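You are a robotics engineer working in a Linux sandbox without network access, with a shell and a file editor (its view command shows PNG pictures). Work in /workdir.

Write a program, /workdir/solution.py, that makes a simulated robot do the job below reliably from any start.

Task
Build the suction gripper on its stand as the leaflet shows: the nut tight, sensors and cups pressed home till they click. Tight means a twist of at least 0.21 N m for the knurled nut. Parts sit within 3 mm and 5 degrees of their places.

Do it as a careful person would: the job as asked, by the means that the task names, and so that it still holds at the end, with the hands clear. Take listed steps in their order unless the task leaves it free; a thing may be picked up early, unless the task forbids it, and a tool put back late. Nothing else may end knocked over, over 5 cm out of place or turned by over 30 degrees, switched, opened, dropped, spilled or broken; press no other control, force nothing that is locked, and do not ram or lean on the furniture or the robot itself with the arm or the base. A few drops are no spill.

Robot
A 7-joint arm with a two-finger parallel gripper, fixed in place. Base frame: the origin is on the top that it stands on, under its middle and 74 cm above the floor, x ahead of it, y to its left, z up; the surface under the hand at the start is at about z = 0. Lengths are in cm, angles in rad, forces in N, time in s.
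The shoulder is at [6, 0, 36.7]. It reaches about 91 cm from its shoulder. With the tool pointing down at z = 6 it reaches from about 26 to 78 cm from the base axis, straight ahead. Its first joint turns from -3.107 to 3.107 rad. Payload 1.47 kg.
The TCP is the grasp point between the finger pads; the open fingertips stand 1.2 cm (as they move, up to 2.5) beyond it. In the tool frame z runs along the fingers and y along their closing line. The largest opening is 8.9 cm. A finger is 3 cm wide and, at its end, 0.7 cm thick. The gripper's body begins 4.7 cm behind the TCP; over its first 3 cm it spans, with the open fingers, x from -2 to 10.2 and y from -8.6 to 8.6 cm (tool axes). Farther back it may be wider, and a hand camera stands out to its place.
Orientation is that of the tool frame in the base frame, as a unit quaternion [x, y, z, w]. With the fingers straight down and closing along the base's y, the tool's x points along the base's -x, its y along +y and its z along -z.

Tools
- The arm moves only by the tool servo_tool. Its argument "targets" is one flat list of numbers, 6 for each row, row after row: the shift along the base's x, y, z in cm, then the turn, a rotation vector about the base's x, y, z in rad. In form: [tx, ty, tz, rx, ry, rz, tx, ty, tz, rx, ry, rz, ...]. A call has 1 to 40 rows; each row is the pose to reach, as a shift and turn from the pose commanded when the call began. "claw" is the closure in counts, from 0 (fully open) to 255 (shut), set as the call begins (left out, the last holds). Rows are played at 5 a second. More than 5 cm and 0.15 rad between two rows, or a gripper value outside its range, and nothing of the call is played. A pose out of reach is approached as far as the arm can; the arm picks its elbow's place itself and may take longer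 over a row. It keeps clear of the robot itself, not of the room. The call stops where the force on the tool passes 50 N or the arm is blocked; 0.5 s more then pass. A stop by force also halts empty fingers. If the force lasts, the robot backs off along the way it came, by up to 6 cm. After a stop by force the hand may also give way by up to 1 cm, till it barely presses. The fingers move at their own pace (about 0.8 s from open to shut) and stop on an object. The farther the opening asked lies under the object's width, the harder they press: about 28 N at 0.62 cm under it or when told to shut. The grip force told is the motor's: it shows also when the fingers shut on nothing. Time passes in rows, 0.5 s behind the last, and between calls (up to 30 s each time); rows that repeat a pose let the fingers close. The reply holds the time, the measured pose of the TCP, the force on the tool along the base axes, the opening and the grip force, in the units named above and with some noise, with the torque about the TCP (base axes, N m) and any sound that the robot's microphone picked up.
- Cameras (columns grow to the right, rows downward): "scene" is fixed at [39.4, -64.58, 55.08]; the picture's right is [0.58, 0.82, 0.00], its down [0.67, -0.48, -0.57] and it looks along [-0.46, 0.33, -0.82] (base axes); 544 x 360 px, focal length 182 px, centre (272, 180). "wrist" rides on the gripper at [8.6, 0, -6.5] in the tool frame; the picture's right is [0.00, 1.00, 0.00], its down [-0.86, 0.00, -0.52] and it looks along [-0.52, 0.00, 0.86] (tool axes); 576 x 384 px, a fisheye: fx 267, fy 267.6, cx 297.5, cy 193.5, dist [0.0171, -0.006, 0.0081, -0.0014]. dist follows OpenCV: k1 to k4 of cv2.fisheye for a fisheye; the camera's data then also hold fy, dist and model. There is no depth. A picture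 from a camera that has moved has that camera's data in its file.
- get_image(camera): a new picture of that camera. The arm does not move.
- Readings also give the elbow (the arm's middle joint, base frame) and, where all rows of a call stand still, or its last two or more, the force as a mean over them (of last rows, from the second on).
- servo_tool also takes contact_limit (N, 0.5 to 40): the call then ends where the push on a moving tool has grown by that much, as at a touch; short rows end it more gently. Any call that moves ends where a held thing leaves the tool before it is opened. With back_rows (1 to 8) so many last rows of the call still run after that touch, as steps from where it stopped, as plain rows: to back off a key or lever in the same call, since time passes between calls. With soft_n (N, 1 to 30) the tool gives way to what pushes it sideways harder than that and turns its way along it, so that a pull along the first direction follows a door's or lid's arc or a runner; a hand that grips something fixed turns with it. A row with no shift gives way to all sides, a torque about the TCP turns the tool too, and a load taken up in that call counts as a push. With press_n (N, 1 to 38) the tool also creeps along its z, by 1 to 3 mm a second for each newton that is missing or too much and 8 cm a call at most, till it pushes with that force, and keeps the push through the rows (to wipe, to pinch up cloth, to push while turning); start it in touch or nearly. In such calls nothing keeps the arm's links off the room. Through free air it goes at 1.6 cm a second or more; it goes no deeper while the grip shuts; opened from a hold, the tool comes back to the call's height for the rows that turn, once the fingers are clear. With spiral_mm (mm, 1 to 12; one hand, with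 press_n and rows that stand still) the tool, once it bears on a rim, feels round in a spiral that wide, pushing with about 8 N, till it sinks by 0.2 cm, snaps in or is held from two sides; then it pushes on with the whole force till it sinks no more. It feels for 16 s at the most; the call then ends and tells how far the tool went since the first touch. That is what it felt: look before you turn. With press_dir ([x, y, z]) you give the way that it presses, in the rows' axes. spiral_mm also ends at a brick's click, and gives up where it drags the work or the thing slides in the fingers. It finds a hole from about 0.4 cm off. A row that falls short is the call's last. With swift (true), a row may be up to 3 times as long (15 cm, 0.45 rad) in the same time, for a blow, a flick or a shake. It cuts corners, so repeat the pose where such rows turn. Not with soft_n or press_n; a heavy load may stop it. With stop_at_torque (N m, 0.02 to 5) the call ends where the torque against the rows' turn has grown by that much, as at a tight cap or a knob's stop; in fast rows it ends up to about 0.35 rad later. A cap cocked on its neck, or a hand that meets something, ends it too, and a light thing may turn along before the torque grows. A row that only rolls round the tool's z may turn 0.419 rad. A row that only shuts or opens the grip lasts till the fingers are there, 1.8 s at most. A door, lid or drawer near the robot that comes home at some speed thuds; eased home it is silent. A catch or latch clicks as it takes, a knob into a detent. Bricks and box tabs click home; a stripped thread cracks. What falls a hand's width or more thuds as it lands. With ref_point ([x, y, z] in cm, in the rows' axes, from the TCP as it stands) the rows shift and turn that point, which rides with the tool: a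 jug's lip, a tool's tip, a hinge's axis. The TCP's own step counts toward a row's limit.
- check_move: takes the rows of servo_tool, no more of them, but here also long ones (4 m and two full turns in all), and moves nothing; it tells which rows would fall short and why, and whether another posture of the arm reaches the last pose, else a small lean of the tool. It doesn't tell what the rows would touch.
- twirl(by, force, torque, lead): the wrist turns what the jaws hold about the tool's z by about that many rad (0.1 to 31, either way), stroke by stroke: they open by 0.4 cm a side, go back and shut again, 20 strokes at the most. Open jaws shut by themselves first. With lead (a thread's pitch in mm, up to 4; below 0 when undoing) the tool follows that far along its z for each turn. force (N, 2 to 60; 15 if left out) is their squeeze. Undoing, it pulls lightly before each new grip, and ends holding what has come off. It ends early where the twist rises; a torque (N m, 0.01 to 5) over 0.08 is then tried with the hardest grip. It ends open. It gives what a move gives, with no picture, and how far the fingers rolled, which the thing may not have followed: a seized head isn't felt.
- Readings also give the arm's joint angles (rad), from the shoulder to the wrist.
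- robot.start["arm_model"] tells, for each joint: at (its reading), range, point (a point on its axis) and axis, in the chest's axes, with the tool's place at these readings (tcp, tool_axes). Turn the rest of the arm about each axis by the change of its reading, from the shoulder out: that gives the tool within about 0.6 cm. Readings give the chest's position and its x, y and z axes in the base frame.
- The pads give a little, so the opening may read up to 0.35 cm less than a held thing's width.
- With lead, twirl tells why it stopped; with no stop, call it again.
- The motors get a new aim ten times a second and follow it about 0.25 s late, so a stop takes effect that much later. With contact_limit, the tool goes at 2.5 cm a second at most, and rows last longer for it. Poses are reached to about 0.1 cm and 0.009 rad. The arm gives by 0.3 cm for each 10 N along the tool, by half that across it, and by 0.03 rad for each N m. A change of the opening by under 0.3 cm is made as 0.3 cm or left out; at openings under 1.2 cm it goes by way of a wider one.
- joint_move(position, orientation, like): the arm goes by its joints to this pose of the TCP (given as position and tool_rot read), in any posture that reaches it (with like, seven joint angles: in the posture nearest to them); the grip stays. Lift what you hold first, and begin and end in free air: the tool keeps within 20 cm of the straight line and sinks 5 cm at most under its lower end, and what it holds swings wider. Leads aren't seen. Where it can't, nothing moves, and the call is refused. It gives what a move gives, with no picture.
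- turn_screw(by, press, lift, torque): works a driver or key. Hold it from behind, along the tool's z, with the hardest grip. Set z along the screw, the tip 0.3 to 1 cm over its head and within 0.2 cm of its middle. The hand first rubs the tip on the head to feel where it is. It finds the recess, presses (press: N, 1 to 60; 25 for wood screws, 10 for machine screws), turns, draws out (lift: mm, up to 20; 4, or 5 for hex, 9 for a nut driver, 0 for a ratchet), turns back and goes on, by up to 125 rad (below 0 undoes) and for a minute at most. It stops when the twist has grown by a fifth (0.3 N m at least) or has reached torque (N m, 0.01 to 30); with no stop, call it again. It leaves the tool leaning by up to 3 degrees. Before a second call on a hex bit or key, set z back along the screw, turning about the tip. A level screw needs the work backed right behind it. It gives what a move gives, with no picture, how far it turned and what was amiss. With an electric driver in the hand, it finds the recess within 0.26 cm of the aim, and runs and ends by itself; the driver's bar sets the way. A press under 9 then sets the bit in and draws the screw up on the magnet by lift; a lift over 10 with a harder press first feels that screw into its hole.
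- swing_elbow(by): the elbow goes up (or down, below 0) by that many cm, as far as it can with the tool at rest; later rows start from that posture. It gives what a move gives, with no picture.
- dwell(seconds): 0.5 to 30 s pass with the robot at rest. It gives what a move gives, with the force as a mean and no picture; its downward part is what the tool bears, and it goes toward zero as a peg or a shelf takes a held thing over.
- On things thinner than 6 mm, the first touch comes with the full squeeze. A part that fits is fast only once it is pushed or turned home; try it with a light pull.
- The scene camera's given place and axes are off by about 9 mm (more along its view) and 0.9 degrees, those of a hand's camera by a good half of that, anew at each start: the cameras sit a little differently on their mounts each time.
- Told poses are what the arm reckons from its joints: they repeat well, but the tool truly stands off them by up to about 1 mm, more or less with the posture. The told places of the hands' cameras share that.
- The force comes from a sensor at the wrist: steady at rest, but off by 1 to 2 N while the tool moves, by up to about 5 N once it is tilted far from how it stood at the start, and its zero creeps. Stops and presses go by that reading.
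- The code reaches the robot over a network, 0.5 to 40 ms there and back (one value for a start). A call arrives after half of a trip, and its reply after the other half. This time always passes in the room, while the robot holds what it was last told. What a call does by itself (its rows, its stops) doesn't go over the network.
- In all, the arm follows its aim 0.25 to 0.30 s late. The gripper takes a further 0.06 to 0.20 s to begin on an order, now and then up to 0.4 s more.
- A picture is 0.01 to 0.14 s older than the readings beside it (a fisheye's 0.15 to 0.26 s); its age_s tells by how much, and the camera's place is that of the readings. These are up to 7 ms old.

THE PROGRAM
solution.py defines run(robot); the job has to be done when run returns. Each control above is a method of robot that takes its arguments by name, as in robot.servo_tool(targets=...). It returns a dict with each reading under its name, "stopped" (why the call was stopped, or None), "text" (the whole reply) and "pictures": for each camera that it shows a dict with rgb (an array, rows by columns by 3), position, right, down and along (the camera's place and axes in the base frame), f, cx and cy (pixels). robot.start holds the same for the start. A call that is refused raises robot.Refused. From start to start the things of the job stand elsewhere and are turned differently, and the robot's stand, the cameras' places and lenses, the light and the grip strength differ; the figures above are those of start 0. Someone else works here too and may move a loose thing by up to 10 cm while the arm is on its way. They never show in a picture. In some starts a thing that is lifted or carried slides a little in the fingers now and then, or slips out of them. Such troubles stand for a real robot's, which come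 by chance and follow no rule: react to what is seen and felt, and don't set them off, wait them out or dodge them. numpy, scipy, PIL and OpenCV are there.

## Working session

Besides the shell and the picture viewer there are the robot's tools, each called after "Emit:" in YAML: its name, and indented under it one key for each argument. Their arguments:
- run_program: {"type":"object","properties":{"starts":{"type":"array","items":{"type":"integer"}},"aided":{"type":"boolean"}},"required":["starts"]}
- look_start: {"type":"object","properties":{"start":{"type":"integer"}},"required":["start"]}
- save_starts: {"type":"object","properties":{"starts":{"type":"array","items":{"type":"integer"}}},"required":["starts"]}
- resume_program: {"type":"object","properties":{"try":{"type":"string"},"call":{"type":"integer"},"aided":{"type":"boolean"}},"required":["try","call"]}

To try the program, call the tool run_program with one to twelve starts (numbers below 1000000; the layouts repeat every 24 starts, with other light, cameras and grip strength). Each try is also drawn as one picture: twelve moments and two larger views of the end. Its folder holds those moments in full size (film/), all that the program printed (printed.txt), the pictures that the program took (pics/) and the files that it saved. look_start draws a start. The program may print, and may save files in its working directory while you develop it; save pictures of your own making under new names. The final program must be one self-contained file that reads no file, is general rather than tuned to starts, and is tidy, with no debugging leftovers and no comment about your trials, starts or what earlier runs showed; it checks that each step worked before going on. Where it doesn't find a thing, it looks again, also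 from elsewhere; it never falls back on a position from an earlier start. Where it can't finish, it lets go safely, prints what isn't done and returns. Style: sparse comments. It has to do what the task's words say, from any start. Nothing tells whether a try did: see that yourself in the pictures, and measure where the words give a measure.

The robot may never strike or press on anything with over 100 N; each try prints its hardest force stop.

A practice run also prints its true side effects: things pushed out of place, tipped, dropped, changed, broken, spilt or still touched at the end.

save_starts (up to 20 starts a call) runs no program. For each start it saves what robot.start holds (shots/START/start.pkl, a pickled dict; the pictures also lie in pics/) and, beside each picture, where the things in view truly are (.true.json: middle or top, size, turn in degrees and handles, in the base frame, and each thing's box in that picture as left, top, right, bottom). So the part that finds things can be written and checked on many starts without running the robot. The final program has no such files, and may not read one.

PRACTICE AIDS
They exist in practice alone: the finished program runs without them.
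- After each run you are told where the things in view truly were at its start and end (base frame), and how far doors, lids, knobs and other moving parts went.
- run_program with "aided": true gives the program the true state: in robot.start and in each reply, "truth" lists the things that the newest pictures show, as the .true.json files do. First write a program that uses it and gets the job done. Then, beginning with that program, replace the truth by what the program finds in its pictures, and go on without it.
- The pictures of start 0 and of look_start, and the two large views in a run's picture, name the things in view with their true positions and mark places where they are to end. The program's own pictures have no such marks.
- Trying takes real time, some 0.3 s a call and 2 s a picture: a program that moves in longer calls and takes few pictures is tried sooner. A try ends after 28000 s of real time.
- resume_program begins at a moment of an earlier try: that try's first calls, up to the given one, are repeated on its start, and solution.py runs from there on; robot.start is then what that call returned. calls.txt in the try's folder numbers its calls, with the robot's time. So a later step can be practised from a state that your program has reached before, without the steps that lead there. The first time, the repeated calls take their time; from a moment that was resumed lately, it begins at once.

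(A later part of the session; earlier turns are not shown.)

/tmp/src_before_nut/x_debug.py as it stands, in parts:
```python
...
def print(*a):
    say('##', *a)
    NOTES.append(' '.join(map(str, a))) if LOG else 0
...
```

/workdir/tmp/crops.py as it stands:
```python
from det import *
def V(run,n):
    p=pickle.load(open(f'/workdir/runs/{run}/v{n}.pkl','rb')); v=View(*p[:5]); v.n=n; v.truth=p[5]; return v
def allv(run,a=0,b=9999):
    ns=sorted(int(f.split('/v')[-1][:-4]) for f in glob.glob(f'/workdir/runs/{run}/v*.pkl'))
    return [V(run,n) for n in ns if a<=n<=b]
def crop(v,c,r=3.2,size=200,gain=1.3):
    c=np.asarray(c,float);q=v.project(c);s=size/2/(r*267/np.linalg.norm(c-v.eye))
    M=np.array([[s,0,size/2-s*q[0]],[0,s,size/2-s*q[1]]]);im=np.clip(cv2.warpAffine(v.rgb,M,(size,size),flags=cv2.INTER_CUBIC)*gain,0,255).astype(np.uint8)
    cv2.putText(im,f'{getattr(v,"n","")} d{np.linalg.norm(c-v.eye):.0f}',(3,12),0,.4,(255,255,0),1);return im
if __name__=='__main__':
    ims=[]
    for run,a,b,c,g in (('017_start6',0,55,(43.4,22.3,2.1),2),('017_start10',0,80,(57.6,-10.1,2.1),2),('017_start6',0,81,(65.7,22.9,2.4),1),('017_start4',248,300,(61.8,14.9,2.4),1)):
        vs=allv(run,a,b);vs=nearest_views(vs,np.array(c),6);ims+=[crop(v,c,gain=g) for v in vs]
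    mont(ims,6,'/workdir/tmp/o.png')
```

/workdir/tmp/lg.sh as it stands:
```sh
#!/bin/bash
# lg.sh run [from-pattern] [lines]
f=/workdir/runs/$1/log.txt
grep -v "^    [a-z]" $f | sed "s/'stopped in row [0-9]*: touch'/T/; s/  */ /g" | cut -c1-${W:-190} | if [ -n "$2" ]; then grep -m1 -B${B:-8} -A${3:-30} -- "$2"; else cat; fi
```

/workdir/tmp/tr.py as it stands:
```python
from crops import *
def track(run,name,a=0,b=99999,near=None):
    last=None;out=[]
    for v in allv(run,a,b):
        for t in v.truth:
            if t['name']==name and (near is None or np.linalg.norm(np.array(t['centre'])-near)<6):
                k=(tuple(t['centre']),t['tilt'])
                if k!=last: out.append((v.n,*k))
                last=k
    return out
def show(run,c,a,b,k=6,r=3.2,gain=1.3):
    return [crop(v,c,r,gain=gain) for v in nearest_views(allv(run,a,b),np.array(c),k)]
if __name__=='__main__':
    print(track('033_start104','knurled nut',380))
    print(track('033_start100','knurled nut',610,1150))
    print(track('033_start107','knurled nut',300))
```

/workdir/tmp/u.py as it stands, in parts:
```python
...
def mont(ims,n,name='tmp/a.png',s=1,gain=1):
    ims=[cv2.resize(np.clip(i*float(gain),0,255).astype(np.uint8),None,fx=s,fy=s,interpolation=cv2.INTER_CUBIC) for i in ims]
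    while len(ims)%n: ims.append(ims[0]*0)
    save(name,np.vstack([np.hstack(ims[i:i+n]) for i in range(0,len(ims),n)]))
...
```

Emit:
run_program:
  starts: [104,105,107,108,109,110,111,112]
  aided: true

```text
start 104: the program ran to its end; ended at 1473 s after 884 calls; force stops 0; side effects: none; picture: runs/034_start104/film.png
truly, at the start (base frame, cm): carrier frame middle [30.4, 21.4, 1.2], turned 24.0 degrees; guide frame middle [10.3, 33.8, 0.5], turned -101.0 degrees; cup stem middle [43.1, 3.7, 3.2], turned -172.0 degrees; cup stem middle [51.1, 0.5, 3.2], turned -85.0 degrees; cup stem middle [86.6, 8.3, 3.2], turned -113.0 degrees; cup stem middle [55.0, 27.0, 3.2], turned -133.0 degrees; suction cup middle [81.7, 11.6, 2.7], turned -64.0 degrees; suction cup middle [58.0, 12.0, 1.1], turned 90.0 degrees; suction cup middle [49.1, 25.1, 1.1], turned -103.0 degrees; suction cup middle [71.0, 27.6, 1.1], turned -58.0 degrees; board sensor middle [77.0, 29.0, 2.0], turned 65.0 degrees; board sensor middle [48.0, 6.6, 2.0], turned 42.0 degrees; knurled nut middle [44.5, 26.8, 0.8], turned 75.0 degrees; leaflet middle [50.4, 42.5, 13.3], turned -1.0 degrees
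truly, at the end (base frame, cm): carrier frame middle [48.0, 16.5, 7.4], turned -1.0 degrees; guide frame middle [48.0, 16.5, 9.1], turned 179.0 degrees; cup stem middle [42.5, 12.4, 9.4], turned -172.0 degrees; cup stem middle [53.5, 12.2, 9.4], turned -86.0 degrees; suction cup middle [53.5, 12.2, 12.9], turned -92.0 degrees; suction cup middle [42.6, 20.8, 12.9], turned 77.0 degrees; suction cup middle [42.5, 12.4, 12.9], turned -118.0 degrees; suction cup middle [53.7, 20.6, 12.9], turned 149.0 degrees; board sensor middle [53.5, 16.4, 10.4], turned 43.0 degrees; board sensor middle [42.5, 16.6, 10.4], turned 138.0 degrees; knurled nut middle [48.0, 16.5, 10.1], turned 88.0 degrees; leaflet middle [50.4, 42.5, 13.3], turned -1.0 degrees; parts holder middle [72.1, 15.5, 0.8], turned -4.0 degrees
the nut slipped out; trying again | the carrier slipped out (test); trying again | the stem slipped out; trying again | the stem slipped out (test); trying again | the stem slipped out; trying again | the nut is not where it was; trying again | the nut slipped out (test); trying again | the nut does not lie still; trying again | the nut is not where it was; trying again | the cup is not where it was; trying again | the grip on the cup failed; trying again | The gripper is built. [884 calls, 176 pictures, 2333 s, cpu 100]

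start 105: the program ran to its end; ended at 1098 s after 612 calls; force stops 0; side effects: none; picture: runs/034_start105/film.png
truly, at the start (base frame, cm): carrier frame middle [13.3, 30.3, 1.2], turned 3.0 degrees; guide frame middle [-7.3, 28.5, 0.5], turned 31.0 degrees; cup stem middle [33.5, 34.9, 3.2], turned -99.0 degrees; cup stem middle [26.7, 37.6, 3.2], turned 49.0 degrees; cup stem middle [37.2, 20.4, 3.2], turned 57.0 degrees; cup stem middle [41.7, 32.0, 3.2], turned 140.0 degrees; suction cup middle [50.6, 11.7, 1.1], turned 148.0 degrees; suction cup middle [43.0, 25.8, 1.1], turned -141.0 degrees; suction cup middle [41.4, 12.4, 1.1], turned -76.0 degrees; suction cup middle [70.8, 33.4, 1.1], turned -78.0 degrees; board sensor middle [62.4, 13.4, 2.0], turned 152.0 degrees; board sensor middle [58.7, 41.7, 2.0], turned -99.0 degrees; knurled nut middle [63.5, 29.8, 2.4], turned -13.0 degrees; leaflet middle [34.2, 52.5, 13.3], turned 1.0 degrees
truly, at the end (base frame, cm): carrier frame middle [33.0, 26.5, 7.4], turned -180.0 degrees; guide frame middle [33.1, 26.5, 9.1], turned -180.0 degrees; cup stem middle [27.6, 22.3, 9.4], turned -151.0 degrees; cup stem middle [27.5, 30.7, 9.4], turned 3.0 degrees; cup stem middle [38.6, 22.3, 9.4], turned 98.0 degrees; suction cup middle [27.6, 22.3, 12.9], turned 133.0 degrees; suction cup middle [27.5, 30.7, 12.9], turned -137.0 degrees; suction cup middle [38.6, 22.3, 12.9], turned -53.0 degrees; suction cup middle [38.6, 30.7, 12.9], turned -105.0 degrees; board sensor middle [38.6, 26.5, 10.4], turned 138.0 degrees; board sensor middle [27.6, 26.5, 10.4], turned -107.0 degrees; knurled nut middle [33.0, 26.5, 10.1], turned -69.0 degrees; leaflet middle [34.2, 52.5, 13.3], turned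 1.0 degrees; parts holder middle [56.0, 25.5, 0.8], turned 0.0 degrees
the arm did not get there; trying again | the carrier slipped out (test); trying again | the stem slipped out (test); trying again | the cup slipped out (test); trying again | The gripper is built. [611 calls, 109 pictures, 1854 s, cpu 41]

start 107: the program ran to its end; ended at 1447 s after 808 calls; force stops 0; side effects: none; picture: runs/034_start107/film.png
truly, at the start (base frame, cm): carrier frame middle [32.4, 17.2, 1.2], turned -155.0 degrees; guide frame middle [22.0, 31.0, 0.5], turned -52.0 degrees; cup stem middle [26.0, 6.2, 3.2], turned 145.0 degrees; cup stem middle [50.6, 9.0, 3.2], turned 62.0 degrees; cup stem middle [59.5, 1.2, 3.2], turned 102.0 degrees; cup stem middle [48.4, -29.4, 3.2], turned -2.0 degrees; suction cup middle [59.1, -3.4, 1.1], turned 147.0 degrees; suction cup middle [39.6, -13.2, 1.1], turned -51.0 degrees; suction cup middle [65.6, -17.7, 2.7], turned -107.0 degrees; suction cup middle [73.0, -15.8, 1.1], turned 108.0 degrees; board sensor middle [46.7, 13.5, 2.0], turned -73.0 degrees; board sensor middle [73.2, -4.3, 2.0], turned -21.0 degrees; knurled nut middle [50.2, -20.8, 1.0], turned -143.0 degrees; leaflet middle [61.0, 18.8, 13.3], turned -47.0 degrees; parts holder middle [59.4, -17.4, 0.8], turned -45.0 degrees
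truly, at the end (base frame, cm): carrier frame middle [42.1, 2.5, 7.4], turned 135.0 degrees; guide frame middle [42.1, 2.5, 9.1], turned 135.0 degrees; cup stem middle [35.3, 3.5, 9.4], turned 85.0 degrees; cup stem middle [41.2, 9.4, 9.4], turned 22.0 degrees; cup stem middle [43.0, -4.3, 9.4], turned 74.0 degrees; cup stem middle [49.0, 1.6, 9.4], turned -12.0 degrees; suction cup middle [35.3, 3.5, 12.9], turned 115.0 degrees; suction cup middle [49.0, 1.6, 12.9], turned -71.0 degrees; suction cup middle [41.2, 9.4, 12.9], turned -134.0 degrees; suction cup middle [43.0, -4.3, 12.9], turned 31.0 degrees; board sensor middle [38.3, 6.4, 10.4], turned -105.0 degrees; board sensor middle [46.0, -1.4, 10.4], turned -18.0 degrees; knurled nut middle [42.1, 2.5, 10.1], turned 157.0 degrees; leaflet middle [61.0, 18.8, 13.3], turned -47.0 degrees; parts holder middle [59.4, -17.4, 0.8], turned -45.0 degrees
the grip on the carrier failed; trying again | the carrier slipped out (test); trying again | the carrier had to be raked out; trying again | the carrier had to be raked out; trying again | the guide slipped out; trying again | the guide slipped out; trying again | the nut is not where it was; trying again | the nut slipped out (test); trying again | the nut slipped out; trying again | the nut is not where it was; trying again | The gripper is built. [808 calls, 157 pictures, 2323 s, cpu 211]

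start 108: the program ran to its end; ended at 1539 s after 816 calls; force stops 0; side effects: none; picture: runs/034_start108/film.png
truly, at the start (base frame, cm): carrier frame middle [32.1, -14.3, 1.2], turned 103.0 degrees; guide frame middle [23.7, 5.6, 0.5], turned -62.0 degrees; cup stem middle [17.5, -30.7, 3.2], turned 121.0 degrees; cup stem middle [18.9, -43.5, 3.2], turned 13.0 degrees; cup stem middle [44.3, -68.7, 3.2], turned 22.0 degrees; cup stem middle [40.7, -58.4, 3.2], turned -117.0 degrees; suction cup middle [19.9, -38.1, 1.1], turned 76.0 degrees; suction cup middle [17.6, -71.2, 1.1], turned -167.0 degrees; suction cup middle [24.5, -72.8, 1.1], turned -47.0 degrees; suction cup middle [27.1, -38.1, 2.1], turned 24.0 degrees; board sensor middle [38.7, -35.8, 2.0], turned 68.0 degrees; board sensor middle [-0.4, -60.0, 2.0], turned -152.0 degrees; knurled nut middle [13.2, -45.3, 0.8], turned 25.0 degrees; leaflet middle [52.4, -33.0, 13.3], turned -90.0 degrees
truly, at the end (base frame, cm): carrier frame middle [26.5, -33.0, 7.4], turned 91.0 degrees; guide frame middle [26.6, -33.0, 9.1], turned -89.0 degrees; cup stem middle [22.3, -27.6, 9.4], turned 101.0 degrees; cup stem middle [22.4, -38.5, 9.4], turned -146.0 degrees; suction cup middle [22.3, -27.6, 12.9], turned 143.0 degrees; suction cup middle [30.6, -27.5, 12.9], turned -177.0 degrees; suction cup middle [22.4, -38.5, 12.9], turned -67.0 degrees; suction cup middle [30.8, -38.5, 12.9], turned -15.0 degrees; board sensor middle [26.5, -27.5, 10.4], turned 86.0 degrees; board sensor middle [26.7, -38.5, 10.4], turned -146.0 degrees; knurled nut middle [26.5, -33.0, 10.1], turned 20.0 degrees; leaflet middle [52.4, -33.0, 13.3], turned -90.0 degrees; parts holder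 middle [25.5, -56.0, 0.8], turned -90.0 degrees
the guide slipped out (test); trying again | the nut slipped out (test); trying again | the grip on the cup failed; trying again | the cup slipped out (test); trying again | the cup had to be raked out; trying again | the cup had to be raked out; trying again | the cup had to be raked out; trying again | the cup had to be raked out; trying again | the cup had to be raked out; trying again | the cup had to be raked out; trying again | The gripper is built. [816 calls, 161 pictures, 2447 s, cpu 241]

start 109: the program ran to its end; ended at 1259 s after 729 calls; force stops 0; side effects: none; picture: runs/034_start109/film.png
truly, at the start (base frame, cm): carrier frame middle [23.3, 28.1, 1.2], turned 160.0 degrees; guide frame middle [2.5, 29.9, 0.5], turned -143.0 degrees; cup stem middle [43.8, 34.4, 3.2], turned 5.0 degrees; cup stem middle [34.0, 3.6, 3.2], turned -176.0 degrees; cup stem middle [59.0, 30.9, 3.2], turned 96.0 degrees; cup stem middle [66.7, 30.6, 3.2], turned 88.0 degrees; suction cup middle [76.1, 12.4, 1.1], turned -74.0 degrees; suction cup middle [76.9, 30.0, 1.1], turned -137.0 degrees; suction cup middle [45.8, 29.5, 1.1], turned -131.0 degrees; suction cup middle [72.3, 24.4, 1.1], turned 25.0 degrees; board sensor middle [43.4, 16.0, 2.0], turned -3.0 degrees; board sensor middle [41.1, 27.5, 2.0], turned 121.0 degrees; knurled nut middle [69.9, 7.9, 0.8], turned -129.0 degrees
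truly, at the end (base frame, cm): carrier frame middle [38.0, 21.5, 7.4], turned 179.0 degrees; guide frame middle [37.9, 21.4, 9.1], turned 179.0 degrees; cup stem middle [32.4, 17.4, 9.4], turned 167.0 degrees; cup stem middle [32.6, 25.8, 9.4], turned 65.0 degrees; cup stem middle [43.4, 17.2, 9.4], turned 61.0 degrees; suction cup middle [32.6, 25.8, 12.9], turned 11.0 degrees; suction cup middle [43.6, 25.6, 12.9], turned -161.0 degrees; suction cup middle [32.4, 17.4, 12.9], turned 165.0 degrees; suction cup middle [43.4, 17.2, 12.9], turned 20.0 degrees; board sensor middle [43.4, 21.3, 10.4], turned -33.0 degrees; board sensor middle [32.4, 21.6, 10.4], turned 84.0 degrees; knurled nut middle [38.0, 21.5, 10.1], turned 14.0 degrees; leaflet middle [36.6, 48.1, 13.3], turned 1.0 degrees; parts holder middle [61.0, 20.5, 0.8], turned 0.0 degrees
the sensor slipped out; trying again | the carrier slipped out (test); trying again | the carrier had to be raked out; trying again | the guide slipped out (test); trying again | the nut slipped out (test); trying again | the cup slipped out; trying again | The gripper is built. [729 calls, 142 pictures, 2056 s, cpu 126]

start 110: the program ran to its end; ended at 1799 s after 932 calls; force stops 0; side effects: none; picture: runs/034_start110/film.png
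truly, at the start (base frame, cm): carrier frame middle [18.8, 14.3, 1.2], turned 8.0 degrees; guide frame middle [31.2, 39.9, 0.5], turned -129.0 degrees; cup stem middle [38.0, 5.4, 3.2], turned -21.0 degrees; cup stem middle [18.5, -25.0, 3.2], turned 81.0 degrees; cup stem middle [43.8, -23.1, 3.2], turned 74.0 degrees; cup stem middle [39.0, -3.7, 3.2], turned 175.0 degrees; suction cup middle [32.1, 7.1, 2.1], turned -154.0 degrees; suction cup middle [33.7, -2.7, 2.1], turned -152.0 degrees; suction cup middle [19.0, -33.8, 1.1], turned -9.0 degrees; suction cup middle [18.2, -20.0, 1.1], turned 63.0 degrees; board sensor middle [13.0, -14.2, 2.0], turned -32.0 degrees; board sensor middle [25.5, -33.4, 2.0], turned 129.0 degrees; knurled nut middle [34.7, -34.4, 0.8], turned 137.0 degrees; parts holder middle [30.5, -21.0, 0.8], turned -90.0 degrees; leaflet middle [54.4, 4.7, 13.3], turned -95.0 degrees
truly, at the end (base frame, cm): carrier frame middle [31.5, 2.0, 7.4], turned 91.0 degrees; guide frame middle [39.8, 1.3, 1.1], turned -76.0 degrees; cup stem middle [35.8, -3.4, 9.5], turned -10.0 degrees; cup stem middle [27.2, 7.5, 9.5], turned 83.0 degrees; cup stem middle [35.6, 7.6, 9.5], turned 46.0 degrees; cup stem middle [27.4, -3.5, 9.5], turned 48.0 degrees; suction cup middle [22.6, 49.9, 1.1], turned -14.0 degrees; suction cup middle [18.2, -20.0, 1.1], turned 63.0 degrees; board sensor middle [13.0, -14.2, 2.0], turned -32.0 degrees; leaflet middle [56.6, 4.6, 13.3], turned -92.0 degrees; parts holder middle [30.5, -21.0, 0.8], turned -90.0 degrees
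had to be raked out; trying again | the guide had to be raked out; trying again | the guide had to be raked out; trying again | the guide had to be raked out; trying again | the guide had to be raked out; trying again | the guide had to be raked out; trying again | the guide had to be raked out; trying again | the guide had to be raked out; trying again | the guide had to be raked out; trying again | the guide had to be raked out; trying again | the guide had to be raked out; trying again | Giving up: the guide had to be raked out. | Not mounted: guide, nut, sensor, sensor, cup, cup, cup, cup. [932 calls, 201 pictures, 2612 s, cpu 459]

start 111: the program ran to its end; ended at 1249 s after 734 calls; force stops 0; side effects: none; picture: runs/034_start111/film.png
truly, at the start (base frame, cm): carrier frame middle [10.4, 38.7, 1.2], turned 13.0 degrees; guide frame middle [-7.5, 37.6, 0.5], turned 8.0 degrees; cup stem middle [50.2, 5.9, 3.2], turned 16.0 degrees; cup stem middle [33.6, 12.0, 3.2], turned 57.0 degrees; cup stem middle [18.1, 19.9, 3.2], turned -153.0 degrees; cup stem middle [23.0, 24.3, 3.2], turned -116.0 degrees; suction cup middle [17.5, 32.0, 1.1], turned -167.0 degrees; suction cup middle [52.6, 42.6, 1.1], turned 79.0 degrees; suction cup middle [59.6, 36.9, 2.7], turned 49.0 degrees; suction cup middle [35.6, 24.9, 1.1], turned -83.0 degrees; board sensor middle [46.6, 14.2, 2.0], turned 16.0 degrees; board sensor middle [57.2, 16.2, 2.0], turned -119.0 degrees; knurled nut middle [63.2, 26.8, 0.8], turned -7.0 degrees; parts holder middle [51.0, 30.5, 0.8], turned 0.0 degrees
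truly, at the end (base frame, cm): carrier frame middle [28.0, 31.5, 7.4], turned -1.0 degrees; guide frame middle [28.0, 31.5, 9.1], turned 179.0 degrees; cup stem middle [33.5, 27.3, 9.4], turned 11.0 degrees; cup stem middle [22.6, 35.8, 9.4], turned 34.0 degrees; cup stem middle [22.5, 27.4, 9.4], turned 169.0 degrees; cup stem middle [33.6, 35.7, 9.4], turned 163.0 degrees; suction cup middle [33.6, 35.7, 12.9], turned 121.0 degrees; suction cup middle [22.6, 35.8, 12.9], turned 53.0 degrees; suction cup middle [22.5, 27.4, 12.9], turned 13.0 degrees; suction cup middle [33.5, 27.3, 12.9], turned 61.0 degrees; board sensor middle [22.5, 31.5, 10.4], turned -5.0 degrees; board sensor middle [33.5, 31.4, 10.4], turned -141.0 degrees; knurled nut middle [28.0, 31.5, 10.1], turned 112.0 degrees; leaflet middle [28.5, 57.6, 13.3], turned -2.0 degrees; parts holder middle [51.0, 30.5, 0.8], turned 0.0 degrees
the cup is not where it was; trying again | the carrier is not where it was; trying again | the carrier slipped out (test); trying again | the stem slipped out; trying again | a stem has moved; trying again | the guide slipped out; trying again | the nut slipped out (test); trying again | the nut is not where it was; trying again | the nut slipped out; trying again | the cup slipped out (test); trying again | the cup slipped out; trying again | The gripper is built. [734 calls, 145 pictures, 2005 s, cpu 50]

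start 112: the program ran to its end; ended at 278 s after 187 calls; force stops 0; side effects: none; picture: runs/034_start112/film.png
truly, at the start (base frame, cm): carrier frame middle [19.8, 24.7, 1.2], turned 7.0 degrees; guide frame middle [1.8, 33.7, 0.5], turned -119.0 degrees; cup stem middle [34.9, 7.9, 3.2], turned 78.0 degrees; cup stem middle [53.7, 31.5, 3.2], turned 62.0 degrees; cup stem middle [48.6, 12.2, 3.2], turned 128.0 degrees; cup stem middle [74.9, 35.1, 3.2], turned 3.0 degrees; suction cup middle [42.7, 31.4, 1.1], turned 131.0 degrees; suction cup middle [60.1, 5.4, 1.1], turned -134.0 degrees; suction cup middle [69.3, 8.0, 1.1], turned -67.0 degrees; suction cup middle [75.2, 9.1, 1.1], turned -142.0 degrees; board sensor middle [62.5, 37.0, 2.0], turned -36.0 degrees; board sensor middle [52.4, 3.9, 2.0], turned 98.0 degrees; knurled nut middle [40.8, 13.9, 0.8], turned -132.0 degrees; leaflet middle [36.0, 46.6, 13.3], turned -3.0 degrees
truly, at the end (base frame, cm): carrier frame middle [29.8, 1.9, 1.2], turned -85.0 degrees; guide frame middle [1.8, 33.7, 0.5], turned -119.0 degrees; cup stem middle [39.3, 8.2, 0.7], turned 96.0 degrees; cup stem middle [53.7, 31.5, 3.2], turned 62.0 degrees; cup stem middle [49.8, 8.4, 0.7], turned -142.0 degrees; cup stem middle [74.9, 35.1, 3.2], turned 3.0 degrees; suction cup middle [47.7, -6.7, 1.3], turned 129.0 degrees; suction cup middle [53.9, 0.5, 1.1], turned -92.0 degrees; suction cup middle [69.3, 8.0, 1.1], turned -67.0 degrees; suction cup middle [75.2, 9.1, 1.1], turned -142.0 degrees; board sensor middle [62.5, 37.0, 2.0], turned -36.0 degrees; board sensor middle [49.7, 4.4, 0.9], turned 76.0 degrees; knurled nut middle [55.6, -1.8, 0.8], turned 79.0 degrees; parts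 holder middle [61.0, 20.5, 0.8], turned 0.0 degrees; leaflet middle [37.2, 46.9, 13.3], turned -3.0 degrees
g again | the place on the table is taken; trying again | the place on the table is taken; trying again | the place on the table is taken; trying again | the arm did not get there; trying again | the arm did not get there; trying again | the arm did not get there; trying again | the place on the table is taken; trying again | the place on the table is taken; trying again | there is no room for the carrier; trying again | Giving up: there is no room for the carrier. | there is no room for the carrier | Not mounted: carrier, stem, stem, stem, stem, guide, nut, sensor, sensor, cup, cup, cup, cup. [184 calls, 33 pictures, 395 s, cpu 21]
```

```bash
cd /workdir; W=210 B=12 tmp/lg.sh 034_start112 "drop\|##" 60| grep -v "elbow"
```

```text
 seen@59 [40.87 13.94 -0.01] yaw 0.0 tilt 0 score 0.82 77 err [ 0.1 0. -0. ] T0
 width 2.67 point [-0. -0.02 1.68]
 learn@63 [-0.03 0.05 0. ] 0.91 50 err [ 0. 0.1 -0.1] T0
 hold@68 w 2.67 firm [-0.01 -0.08 -0.03] [-0. -0.2 -0. ] 0.90 50 slid [-0.01 -0.08 -0.03] [-0. -0.2 -0. ] 0.90 50 err [0.1 0. 0. ] T0 
 |70 105.6 [60.02, -3.5, 2.67] F [-0.5, -0.1, 0.2] w 2.67 [T]
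 |71 106.7 [60.02, -3.5, 2.67] F [-0.2, -0.2, -0.1] w 2.67 [T]
 put down short 0.01
 put@74 [60.01 -3.44 -0. ] yaw -85.3 tilt 0 score 0.76 77 err [ 0.1 0.1 -0. ] T0
 take carrier [19.83 24.84 -0.05] yaw 7.0 tilt 0 by [19.83 24.84 2.5 ] yaw 7.0 tilt 180 open 5.1 cost 0.64 legs 4 False
 seen@79 [19.77 24.78 -0.04] yaw 7.0 tilt 0 score 0.73 153 err [-0. 0.1 -0. ] T0 Y7.0
 width 3.6 point [-0.01 0.07 1.83]
 |87 130.2 [21.75, 28.31, 9.89] F [-0.3, -0.2, -0.4] w 0.0 ['stopped in row 4: the held thing left the tool; the commanded pose is now the measured one']
## the carrier slipped out; trying again
world@101 stand [38.08 21.56 -0. ] yaw -0.1 tilt 0 mount [ 0.12 -0.09 -0.09] extent [-58. 60. -41. 37.] leaflet 0.90 lacking []
 take carrier [21.75 28.5 -0.02] yaw 7.5 tilt 0 by [21.75 28.5 2.53] yaw 7.5 tilt 180 open 5.1 cost 0.14 legs 2 False
 seen@105 [21.71 28.46 -0.03] yaw 7.5 tilt 0 score 0.76 156 err [ 0. 0.1 -0. ] T0 Y7.0
 width 3.6 point [ 0.09 -0. 1.86]
 | drop [40.6 19.6 16.8] [ 2.5 -2.1 0. ]
## the carrier slipped out (test); trying again
world@127 stand [38.08 21.56 -0. ] yaw -0.1 tilt 0 mount [ 0.12 -0.09 -0.09] extent [-58. 60. -41. 37.] leaflet 0.90 lacking []
 take carrier [37.32 17.45 4.36] yaw -5.1 tilt 53 by [31.88 18.43 9.31] yaw 84.9 tilt 128 open 3.9 cost 3.18 legs 2 [43.55 -4.21 2.64] yaw -14.8 tilt 179
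 |130 193.7 [31.8, 18.44, 16.68] F [1.3, 2.2, -0.8] w 3.83 ['out of reach, approached as far as the arm can: row 1']
 seen@132 [37.32 17.48 4.38] yaw -5.1 tilt 53 score 0.93 124 err [0. 0.1 0. ] T52 Y-5.0
 width 2.41 point [0. 0.05 1.93]
 hold@140 w 2.41 firm [-0.1 -0.07 -0.05] [-0. -1. 1.] 0.08 115 slid [ 0.01 0.04 -0.29] [ 0.2 0.1 -0.7] 0.10 115 err [-0.3 0.2 4.2] T43 Y-104.0 
## the place on the table is taken; trying again
 hold@144 w 2.41 firm [-0.01 0.03 -0.01] [ 0. 2.2 -0.2] 0.09 101 slid [-0. 0.05 -0.51] [ 0.1 -2.2 -0.8] 0.10 113 err [-0.3 -0. 4. ] T41 Y-95.0 
## the place on the table is taken; trying again
 hold@148 w 2.41 firm [-0.02 -0. -0.15] [ 0. -0.6 -0.2] 0.07 102 slid [-0.02 -0. -0.22] [-0.1 1.8 0.4] 0.10 99 err [-6.5 3.4 4.8] T131 Y-117.0 
## the place on the table is taken; trying again
 detour [ 0. 0.31 0.15 2.32 -0.05 0.55 0.67] [49.45 7.44 11.9 ] yaw -27.2 tilt 178 [-17.62 43.6 9.95] yaw 112.1 tilt 178
 |153 230.8 [-11.19, 31.64, 29.68] F [0.2, -0.1, -2.4] w 2.41 ['out of reach, approached as far as the arm can: row 1']
 |155 232.8 [-11.31, 31.87, 29.66] F [0.2, -0.4, -2.3] w 2.41 ["out of reach, approached as far as the arm can: row 1 (row 1: the arm would meet the robot's body; short by 1.9 cm and 0.035 rad)"]
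 change posture [ 1.34 -0.43 0.67 2.46 0.31 1.04 -0.26] [2.07 0.49 0. 2.11 0.01 0.57 0.1 ] [-11.31 31.87 29.66] yaw 118.5 tilt 179 [-17.62 43.6 9.95] yaw 112.1 tilt 178
 posture [-0.72 -0.93 0.66 0.32 0.31 0.51 -0.37] [2.07 0.49 0. 2.11 0.01 0.57 0.1 ]
## the arm did not get there; trying again
 |158 236.4 [-12.78, 34.28, 30.91] F [0.0, -0.9, -2.4] w 2.41 ["out of reach, approached as far as the arm can: row 2 (row 2: the arm would meet the robot's body; short by 0.8 cm and 0.017 rad)"]
 change posture [ 1.71 -0.27 0.31 2.37 0.16 1.02 -0.23] [ 2.11 0.4 0. 2.26 -0.02 0.51 -0.42] [-12.78 34.28 30.91] yaw 123.5 tilt 177 [-17.59 39.46 9.95] yaw 146.5 tilt 178
## the arm did not get there; trying again
 |161 241.1 [-13.22, 36.7, 22.81] F [0.2, -0.5, -2.2] w 2.41 ["out of reach, approached as far as the arm can: row 6 (row 6: the arm would meet the robot's body; short by 1.0 cm and 0.052 rad)"]
 change posture [ 2.49 -0.06 -0.45 2.41 0. 0.76 -0.72] [ 2.07 0.26 0. 2.51 -0.08 0.38 -1.38] [-13.22 36.7 22.81] yaw 158.1 tilt 178 [-12.94 34.88 9.95] yaw -157.9 tilt 178
## the arm did not get there; trying again
 |164 246.2 [-12.03, 42.03, 28.46] F [0.1, -0.5, -2.2] w 2.41 ["out of reach, approached as far as the arm can: row 9 (row 9: the arm would meet the robot's body; short by 1.0 cm and 0.122 rad)"]
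 change posture [ 2.36 -0.01 -0.37 2.19 -0.03 0.94 0.19] [1.86 0.5 0. 2.1 0.05 0.55 1.43] [-12.03 42.03 28.46] yaw 104.1 tilt 178 [-8.91 48.29 9.95] yaw 22.2 tilt 178
 hold@168 w 2.44 firm [ 0.06 -0.04 0.08] [-0.1 2.6 0.7] 0.10 99 slid [-0.03 0.06 -0.62] [-0.1 -0.7 -0.4] 0.11 100 err [-7. -2.5 4.4] T132 Y-68.0 
## the place on the table is taken; trying again
 |172 261.1 [28.06, 7.38, 22.61] F [0.1, -0.3, -2.1] w 2.41 ['out of reach, approached as far as the arm can: row 1']
 hold@174 w 2.41 firm [-0.02 -0.04 0.02] [-0.1 1.6 0.7] 0.26 99 slid [-0.02 -0.04 0.02] [-0.1 1.6 0.7] 0.26 99 err [-7.1 -0.4 4.9] T128 Y-86.0 
## the place on the table is taken; trying again
## there is no room for the carrier; trying again
## Giving up: there is no room for the carrier.
## there is no room for the carrier
 |178 270.7 [27.95, 7.22, 10.19] F [0.2, -0.4, -2.2] w 2.41 [T]
 |179 271.8 [27.97, 7.21, 9.89] F [0.2, -0.2, -2.3] w 2.41 [T]
 |180 272.8 [27.92, 7.32, 9.76] F [0.3, -0.5, -2.2] w 2.41 [T]
 |181 273.8 [27.98, 7.31, 9.63] F [0.2, 0.0, -2.2] w 2.41 [T]
 |182 274.8 [27.88, 7.29, 9.33] F [0.4, -0.3, -2.2] w 2.41 [T]
## Not mounted: carrier, stem, stem, stem, stem, guide, nut, sensor, sensor, cup, cup, cup, cup.
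```

View /workdir/runs/034_start112/film.png

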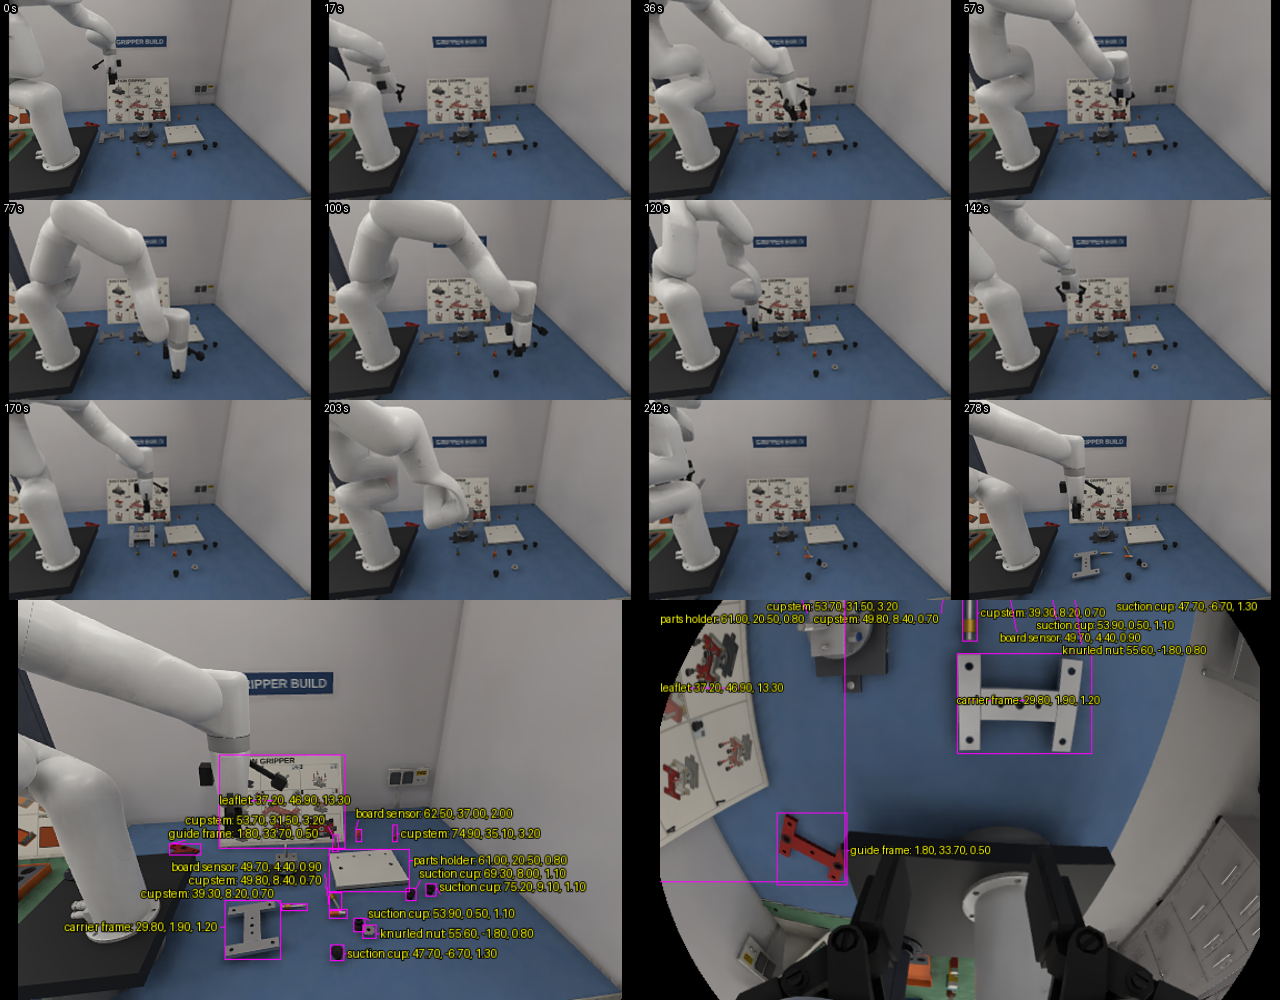

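```bash
cd /workdir; W=170 B=1 tmp/lg.sh 034_start110 "guide slipped" 200| grep -v "elbow\|out of reach, a\|\[T\]\|world@\|posture\|##" | head -32;  cd tmp; cat > c.py <<'E'
from tr import *
t=track('034_start110','guide frame',330);print(t[:3],t[-1])
a=t[2][0]
mont(show('034_start110',t[2][1],a,a+25,3,14)+show('034_start110',t[-1][1],t[-1][0],9999,3,14),6,'/workdir/tmp/o.png')
E
python3 c.py
```

```text
 | drop [34.5 0.2 19.2] [1.8 3.1 0. ]
 take guide [38.33 -3.75 2.31] yaw 80.0 tilt 20 by [29.37 -8.23 3.27] yaw -143.7 tilt 160 open 0.0 cost -2.26 legs 2 [32.14 -7.08 3.27] yaw -143.7 tilt 160
 seen@285 [38.31 -3.76 2.26] yaw 79.8 tilt 20 score 0.90 81 err [-0. -0.1 0. ] T20 Y-100.0
 stroke [2.77 1.15 0. ]
 take guide [39.32 -3.28 2.2 ] yaw 84.3 tilt 19 by [ 39.63 -12.4 3.34] yaw 94.7 tilt 167 open 0.0 cost -2.14 legs 2 [39.63 -7.4 3.34] yaw 94.7 tilt 167
 seen@320 [39.31 -3.34 2.15] yaw 84.2 tilt 19 score 0.69 133 err [-0. -0.1 0. ] T18 Y-96.0
 stroke [0. 5. 0.]
 take guide [38.91 -0.44 0.64] yaw 83.4 tilt 5 by [36.94 1.91 3.39] yaw -96.2 tilt 154 open 0.0 cost -0.54 legs 4 [39.06 -0.21 3.39] yaw -96.2 tilt 154
 seen@356 [38.91 -0.45 0.65] yaw 83.4 tilt 5 score 0.87 205 err [-0.1 -0.1 0.1] T5 Y-97.0
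 stroke [ 2.12 -2.12 0. ]
 take guide [41.15 -2.03 0.56] yaw 88.1 tilt 5 by [ 41.2 -10.77 3.12] yaw -100.6 tilt 180 open 0.0 cost -1.54 legs 2 [41.2 -6.77 3.12] yaw -100.6 tilt 180
 seen@395 [41.15 -2.03 0.53] yaw 88.0 tilt 5 score 0.95 67 err [-0.1 -0.1 0. ] T5 Y-92.0
 stroke [0. 4. 0.]
 take guide [39.12 1.18 0.76] yaw 104.4 tilt 5 by [35.3 -9.29 3.51] yaw -111.4 tilt 157 open 0.0 cost -1.13 legs 2 [36.06 -7.45 3.51] yaw -111.4 tilt 157
 seen@432 [39.1 1.16 0.69] yaw 104.4 tilt 5 score 0.80 94 err [-0.1 -0.1 0. ] T5 Y-76.0
 |433 821.1 [35.34, -9.34, 8.78] F [-0.7, -0.2, 0.0] w 0.0 ['stopped in row 4: the held thing left the tool; the commanded pose is now the measured one']
 stroke [0.77 1.85 0. ]
 take stem [ 36.34 -10.91 1.03] yaw -130.7 tilt 97 by [37.78 -9.24 2.96] yaw -130.7 tilt 163 open 3.1 cost 11.76 legs 2 [ 29.85 -42.89 2.96] yaw -60.9 tilt 163
 seen@457 [ 36.26 -10.81 1.03] yaw -130.5 tilt 97 score 0.65 75 err [-0.1 -0. -0. ] T97
 width 1.56 point [1.13 0.05 1.93]
 learn@461 [-0.03 0.06 0.01] 0.66 43 err [-0.1 -0. -0. ] T96
 hold@466 w 1.56 firm [-0.01 0.06 -0.05] [-0. 0.4 -0. ] 0.38 43 slid [-0.09 0.03 -0.37] [-0. 8.1 -0. ] 0.41 43 err [-0.1 -0.1 0. ] T96 
 put down short 0.03
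 put@472 [ 30.77 -44.69 1.02] yaw -63.1 tilt 97 score 0.51 86 err [-0.1 -0.1 -0. ] T97
 take stem [ 30.77 -44.69 1.02] yaw -63.1 tilt 97 by [ 28.01 -39.78 2.73] yaw -60.7 tilt 123 open 2.3 cost 4.07 legs 2 [ 31.48 -40.95 5.38] yaw 29.0 tilt 140
 seen@477 [ 30.78 -44.69 1.02] yaw -63.3 tilt 97 score 0.56 92 err [-0. -0.1 -0.1] T97
 width 0.8 point [-1.29 0.12 2.35]
 learn@481 [-0.01 0.11 -0.01] 0.59 35 err [-0. -0.1 -0.1] T97
 hold@486 w 0.8 firm [-0.07 -0.03 -0.03] [ 0. -0.2 -0. ] 0.72 35 slid [ 0.14 -0.04 -0.27] [0. 4.1 0. ] 0.73 35 err [-0.1 -0.1 -0. ] T1 
 put down short -0.00
 put@492 [ 29.25 -42.24 -0.01] yaw -150.8 tilt 0 score 0.60 90 err [-0. -0.1 -0.1] T0
 take stem [ 29.25 -42.24 -0.01] yaw -150.8 tilt 0 by [ 29.25 -42.24 5.77] yaw -61.2 tilt 180 open 2.3 cost 0.00 legs 2 False
[(332, (39.0, -0.4, 1.1), 5), (372, (41.3, -1.9, 1.0), 5), (406, (39.2, 1.3, 1.2), 5)] (540, (39.8, 1.3, 1.1), 5)
```

View /workdir/tmp/o.png

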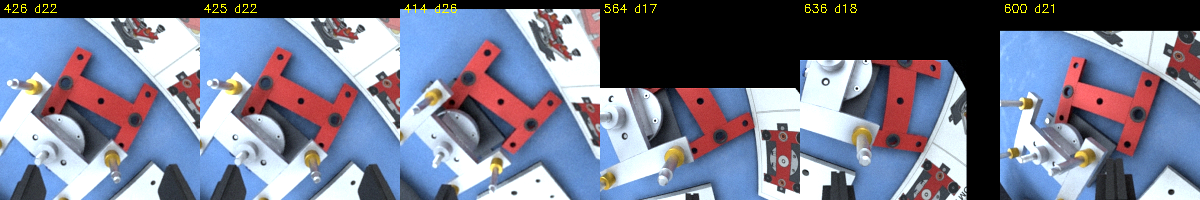

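```bash
cd /workdir; wc -l src/*; cat build.sh; ls runs | tail -12
```

```text
   262 src/10_geometry.py
   237 src/20_vision.py
   265 src/30_search.py
   232 src/40_world.py
   258 src/50_arm.py
   274 src/60_plan.py
   492 src/70_job.py
    45 src/base.py
    26 src/exp1.py
    41 src/exp2.py
    53 src/exp3.py
     8 src/exp4.py
    62 src/exp5.py
    20 src/exp6.py
    26 src/x_arm.py
    52 src/x_debug.py
  2353 total
#!/bin/bash
# build.sh dev|final
cd /workdir
if [ "$1" = final ]; then cat src/[1-7]0_*.py | grep -v '# DEBUG$' > solution.py; else cat src/[1-7]0_*.py src/x_debug.py > solution.py; fi
python3 -c "compile(open('/workdir/solution.py').read(),'s','exec')"
033_start104
033_start105
033_start106
033_start107
034_start104
034_start105
034_start107
034_start108
034_start109
034_start110
034_start111
034_start112
```

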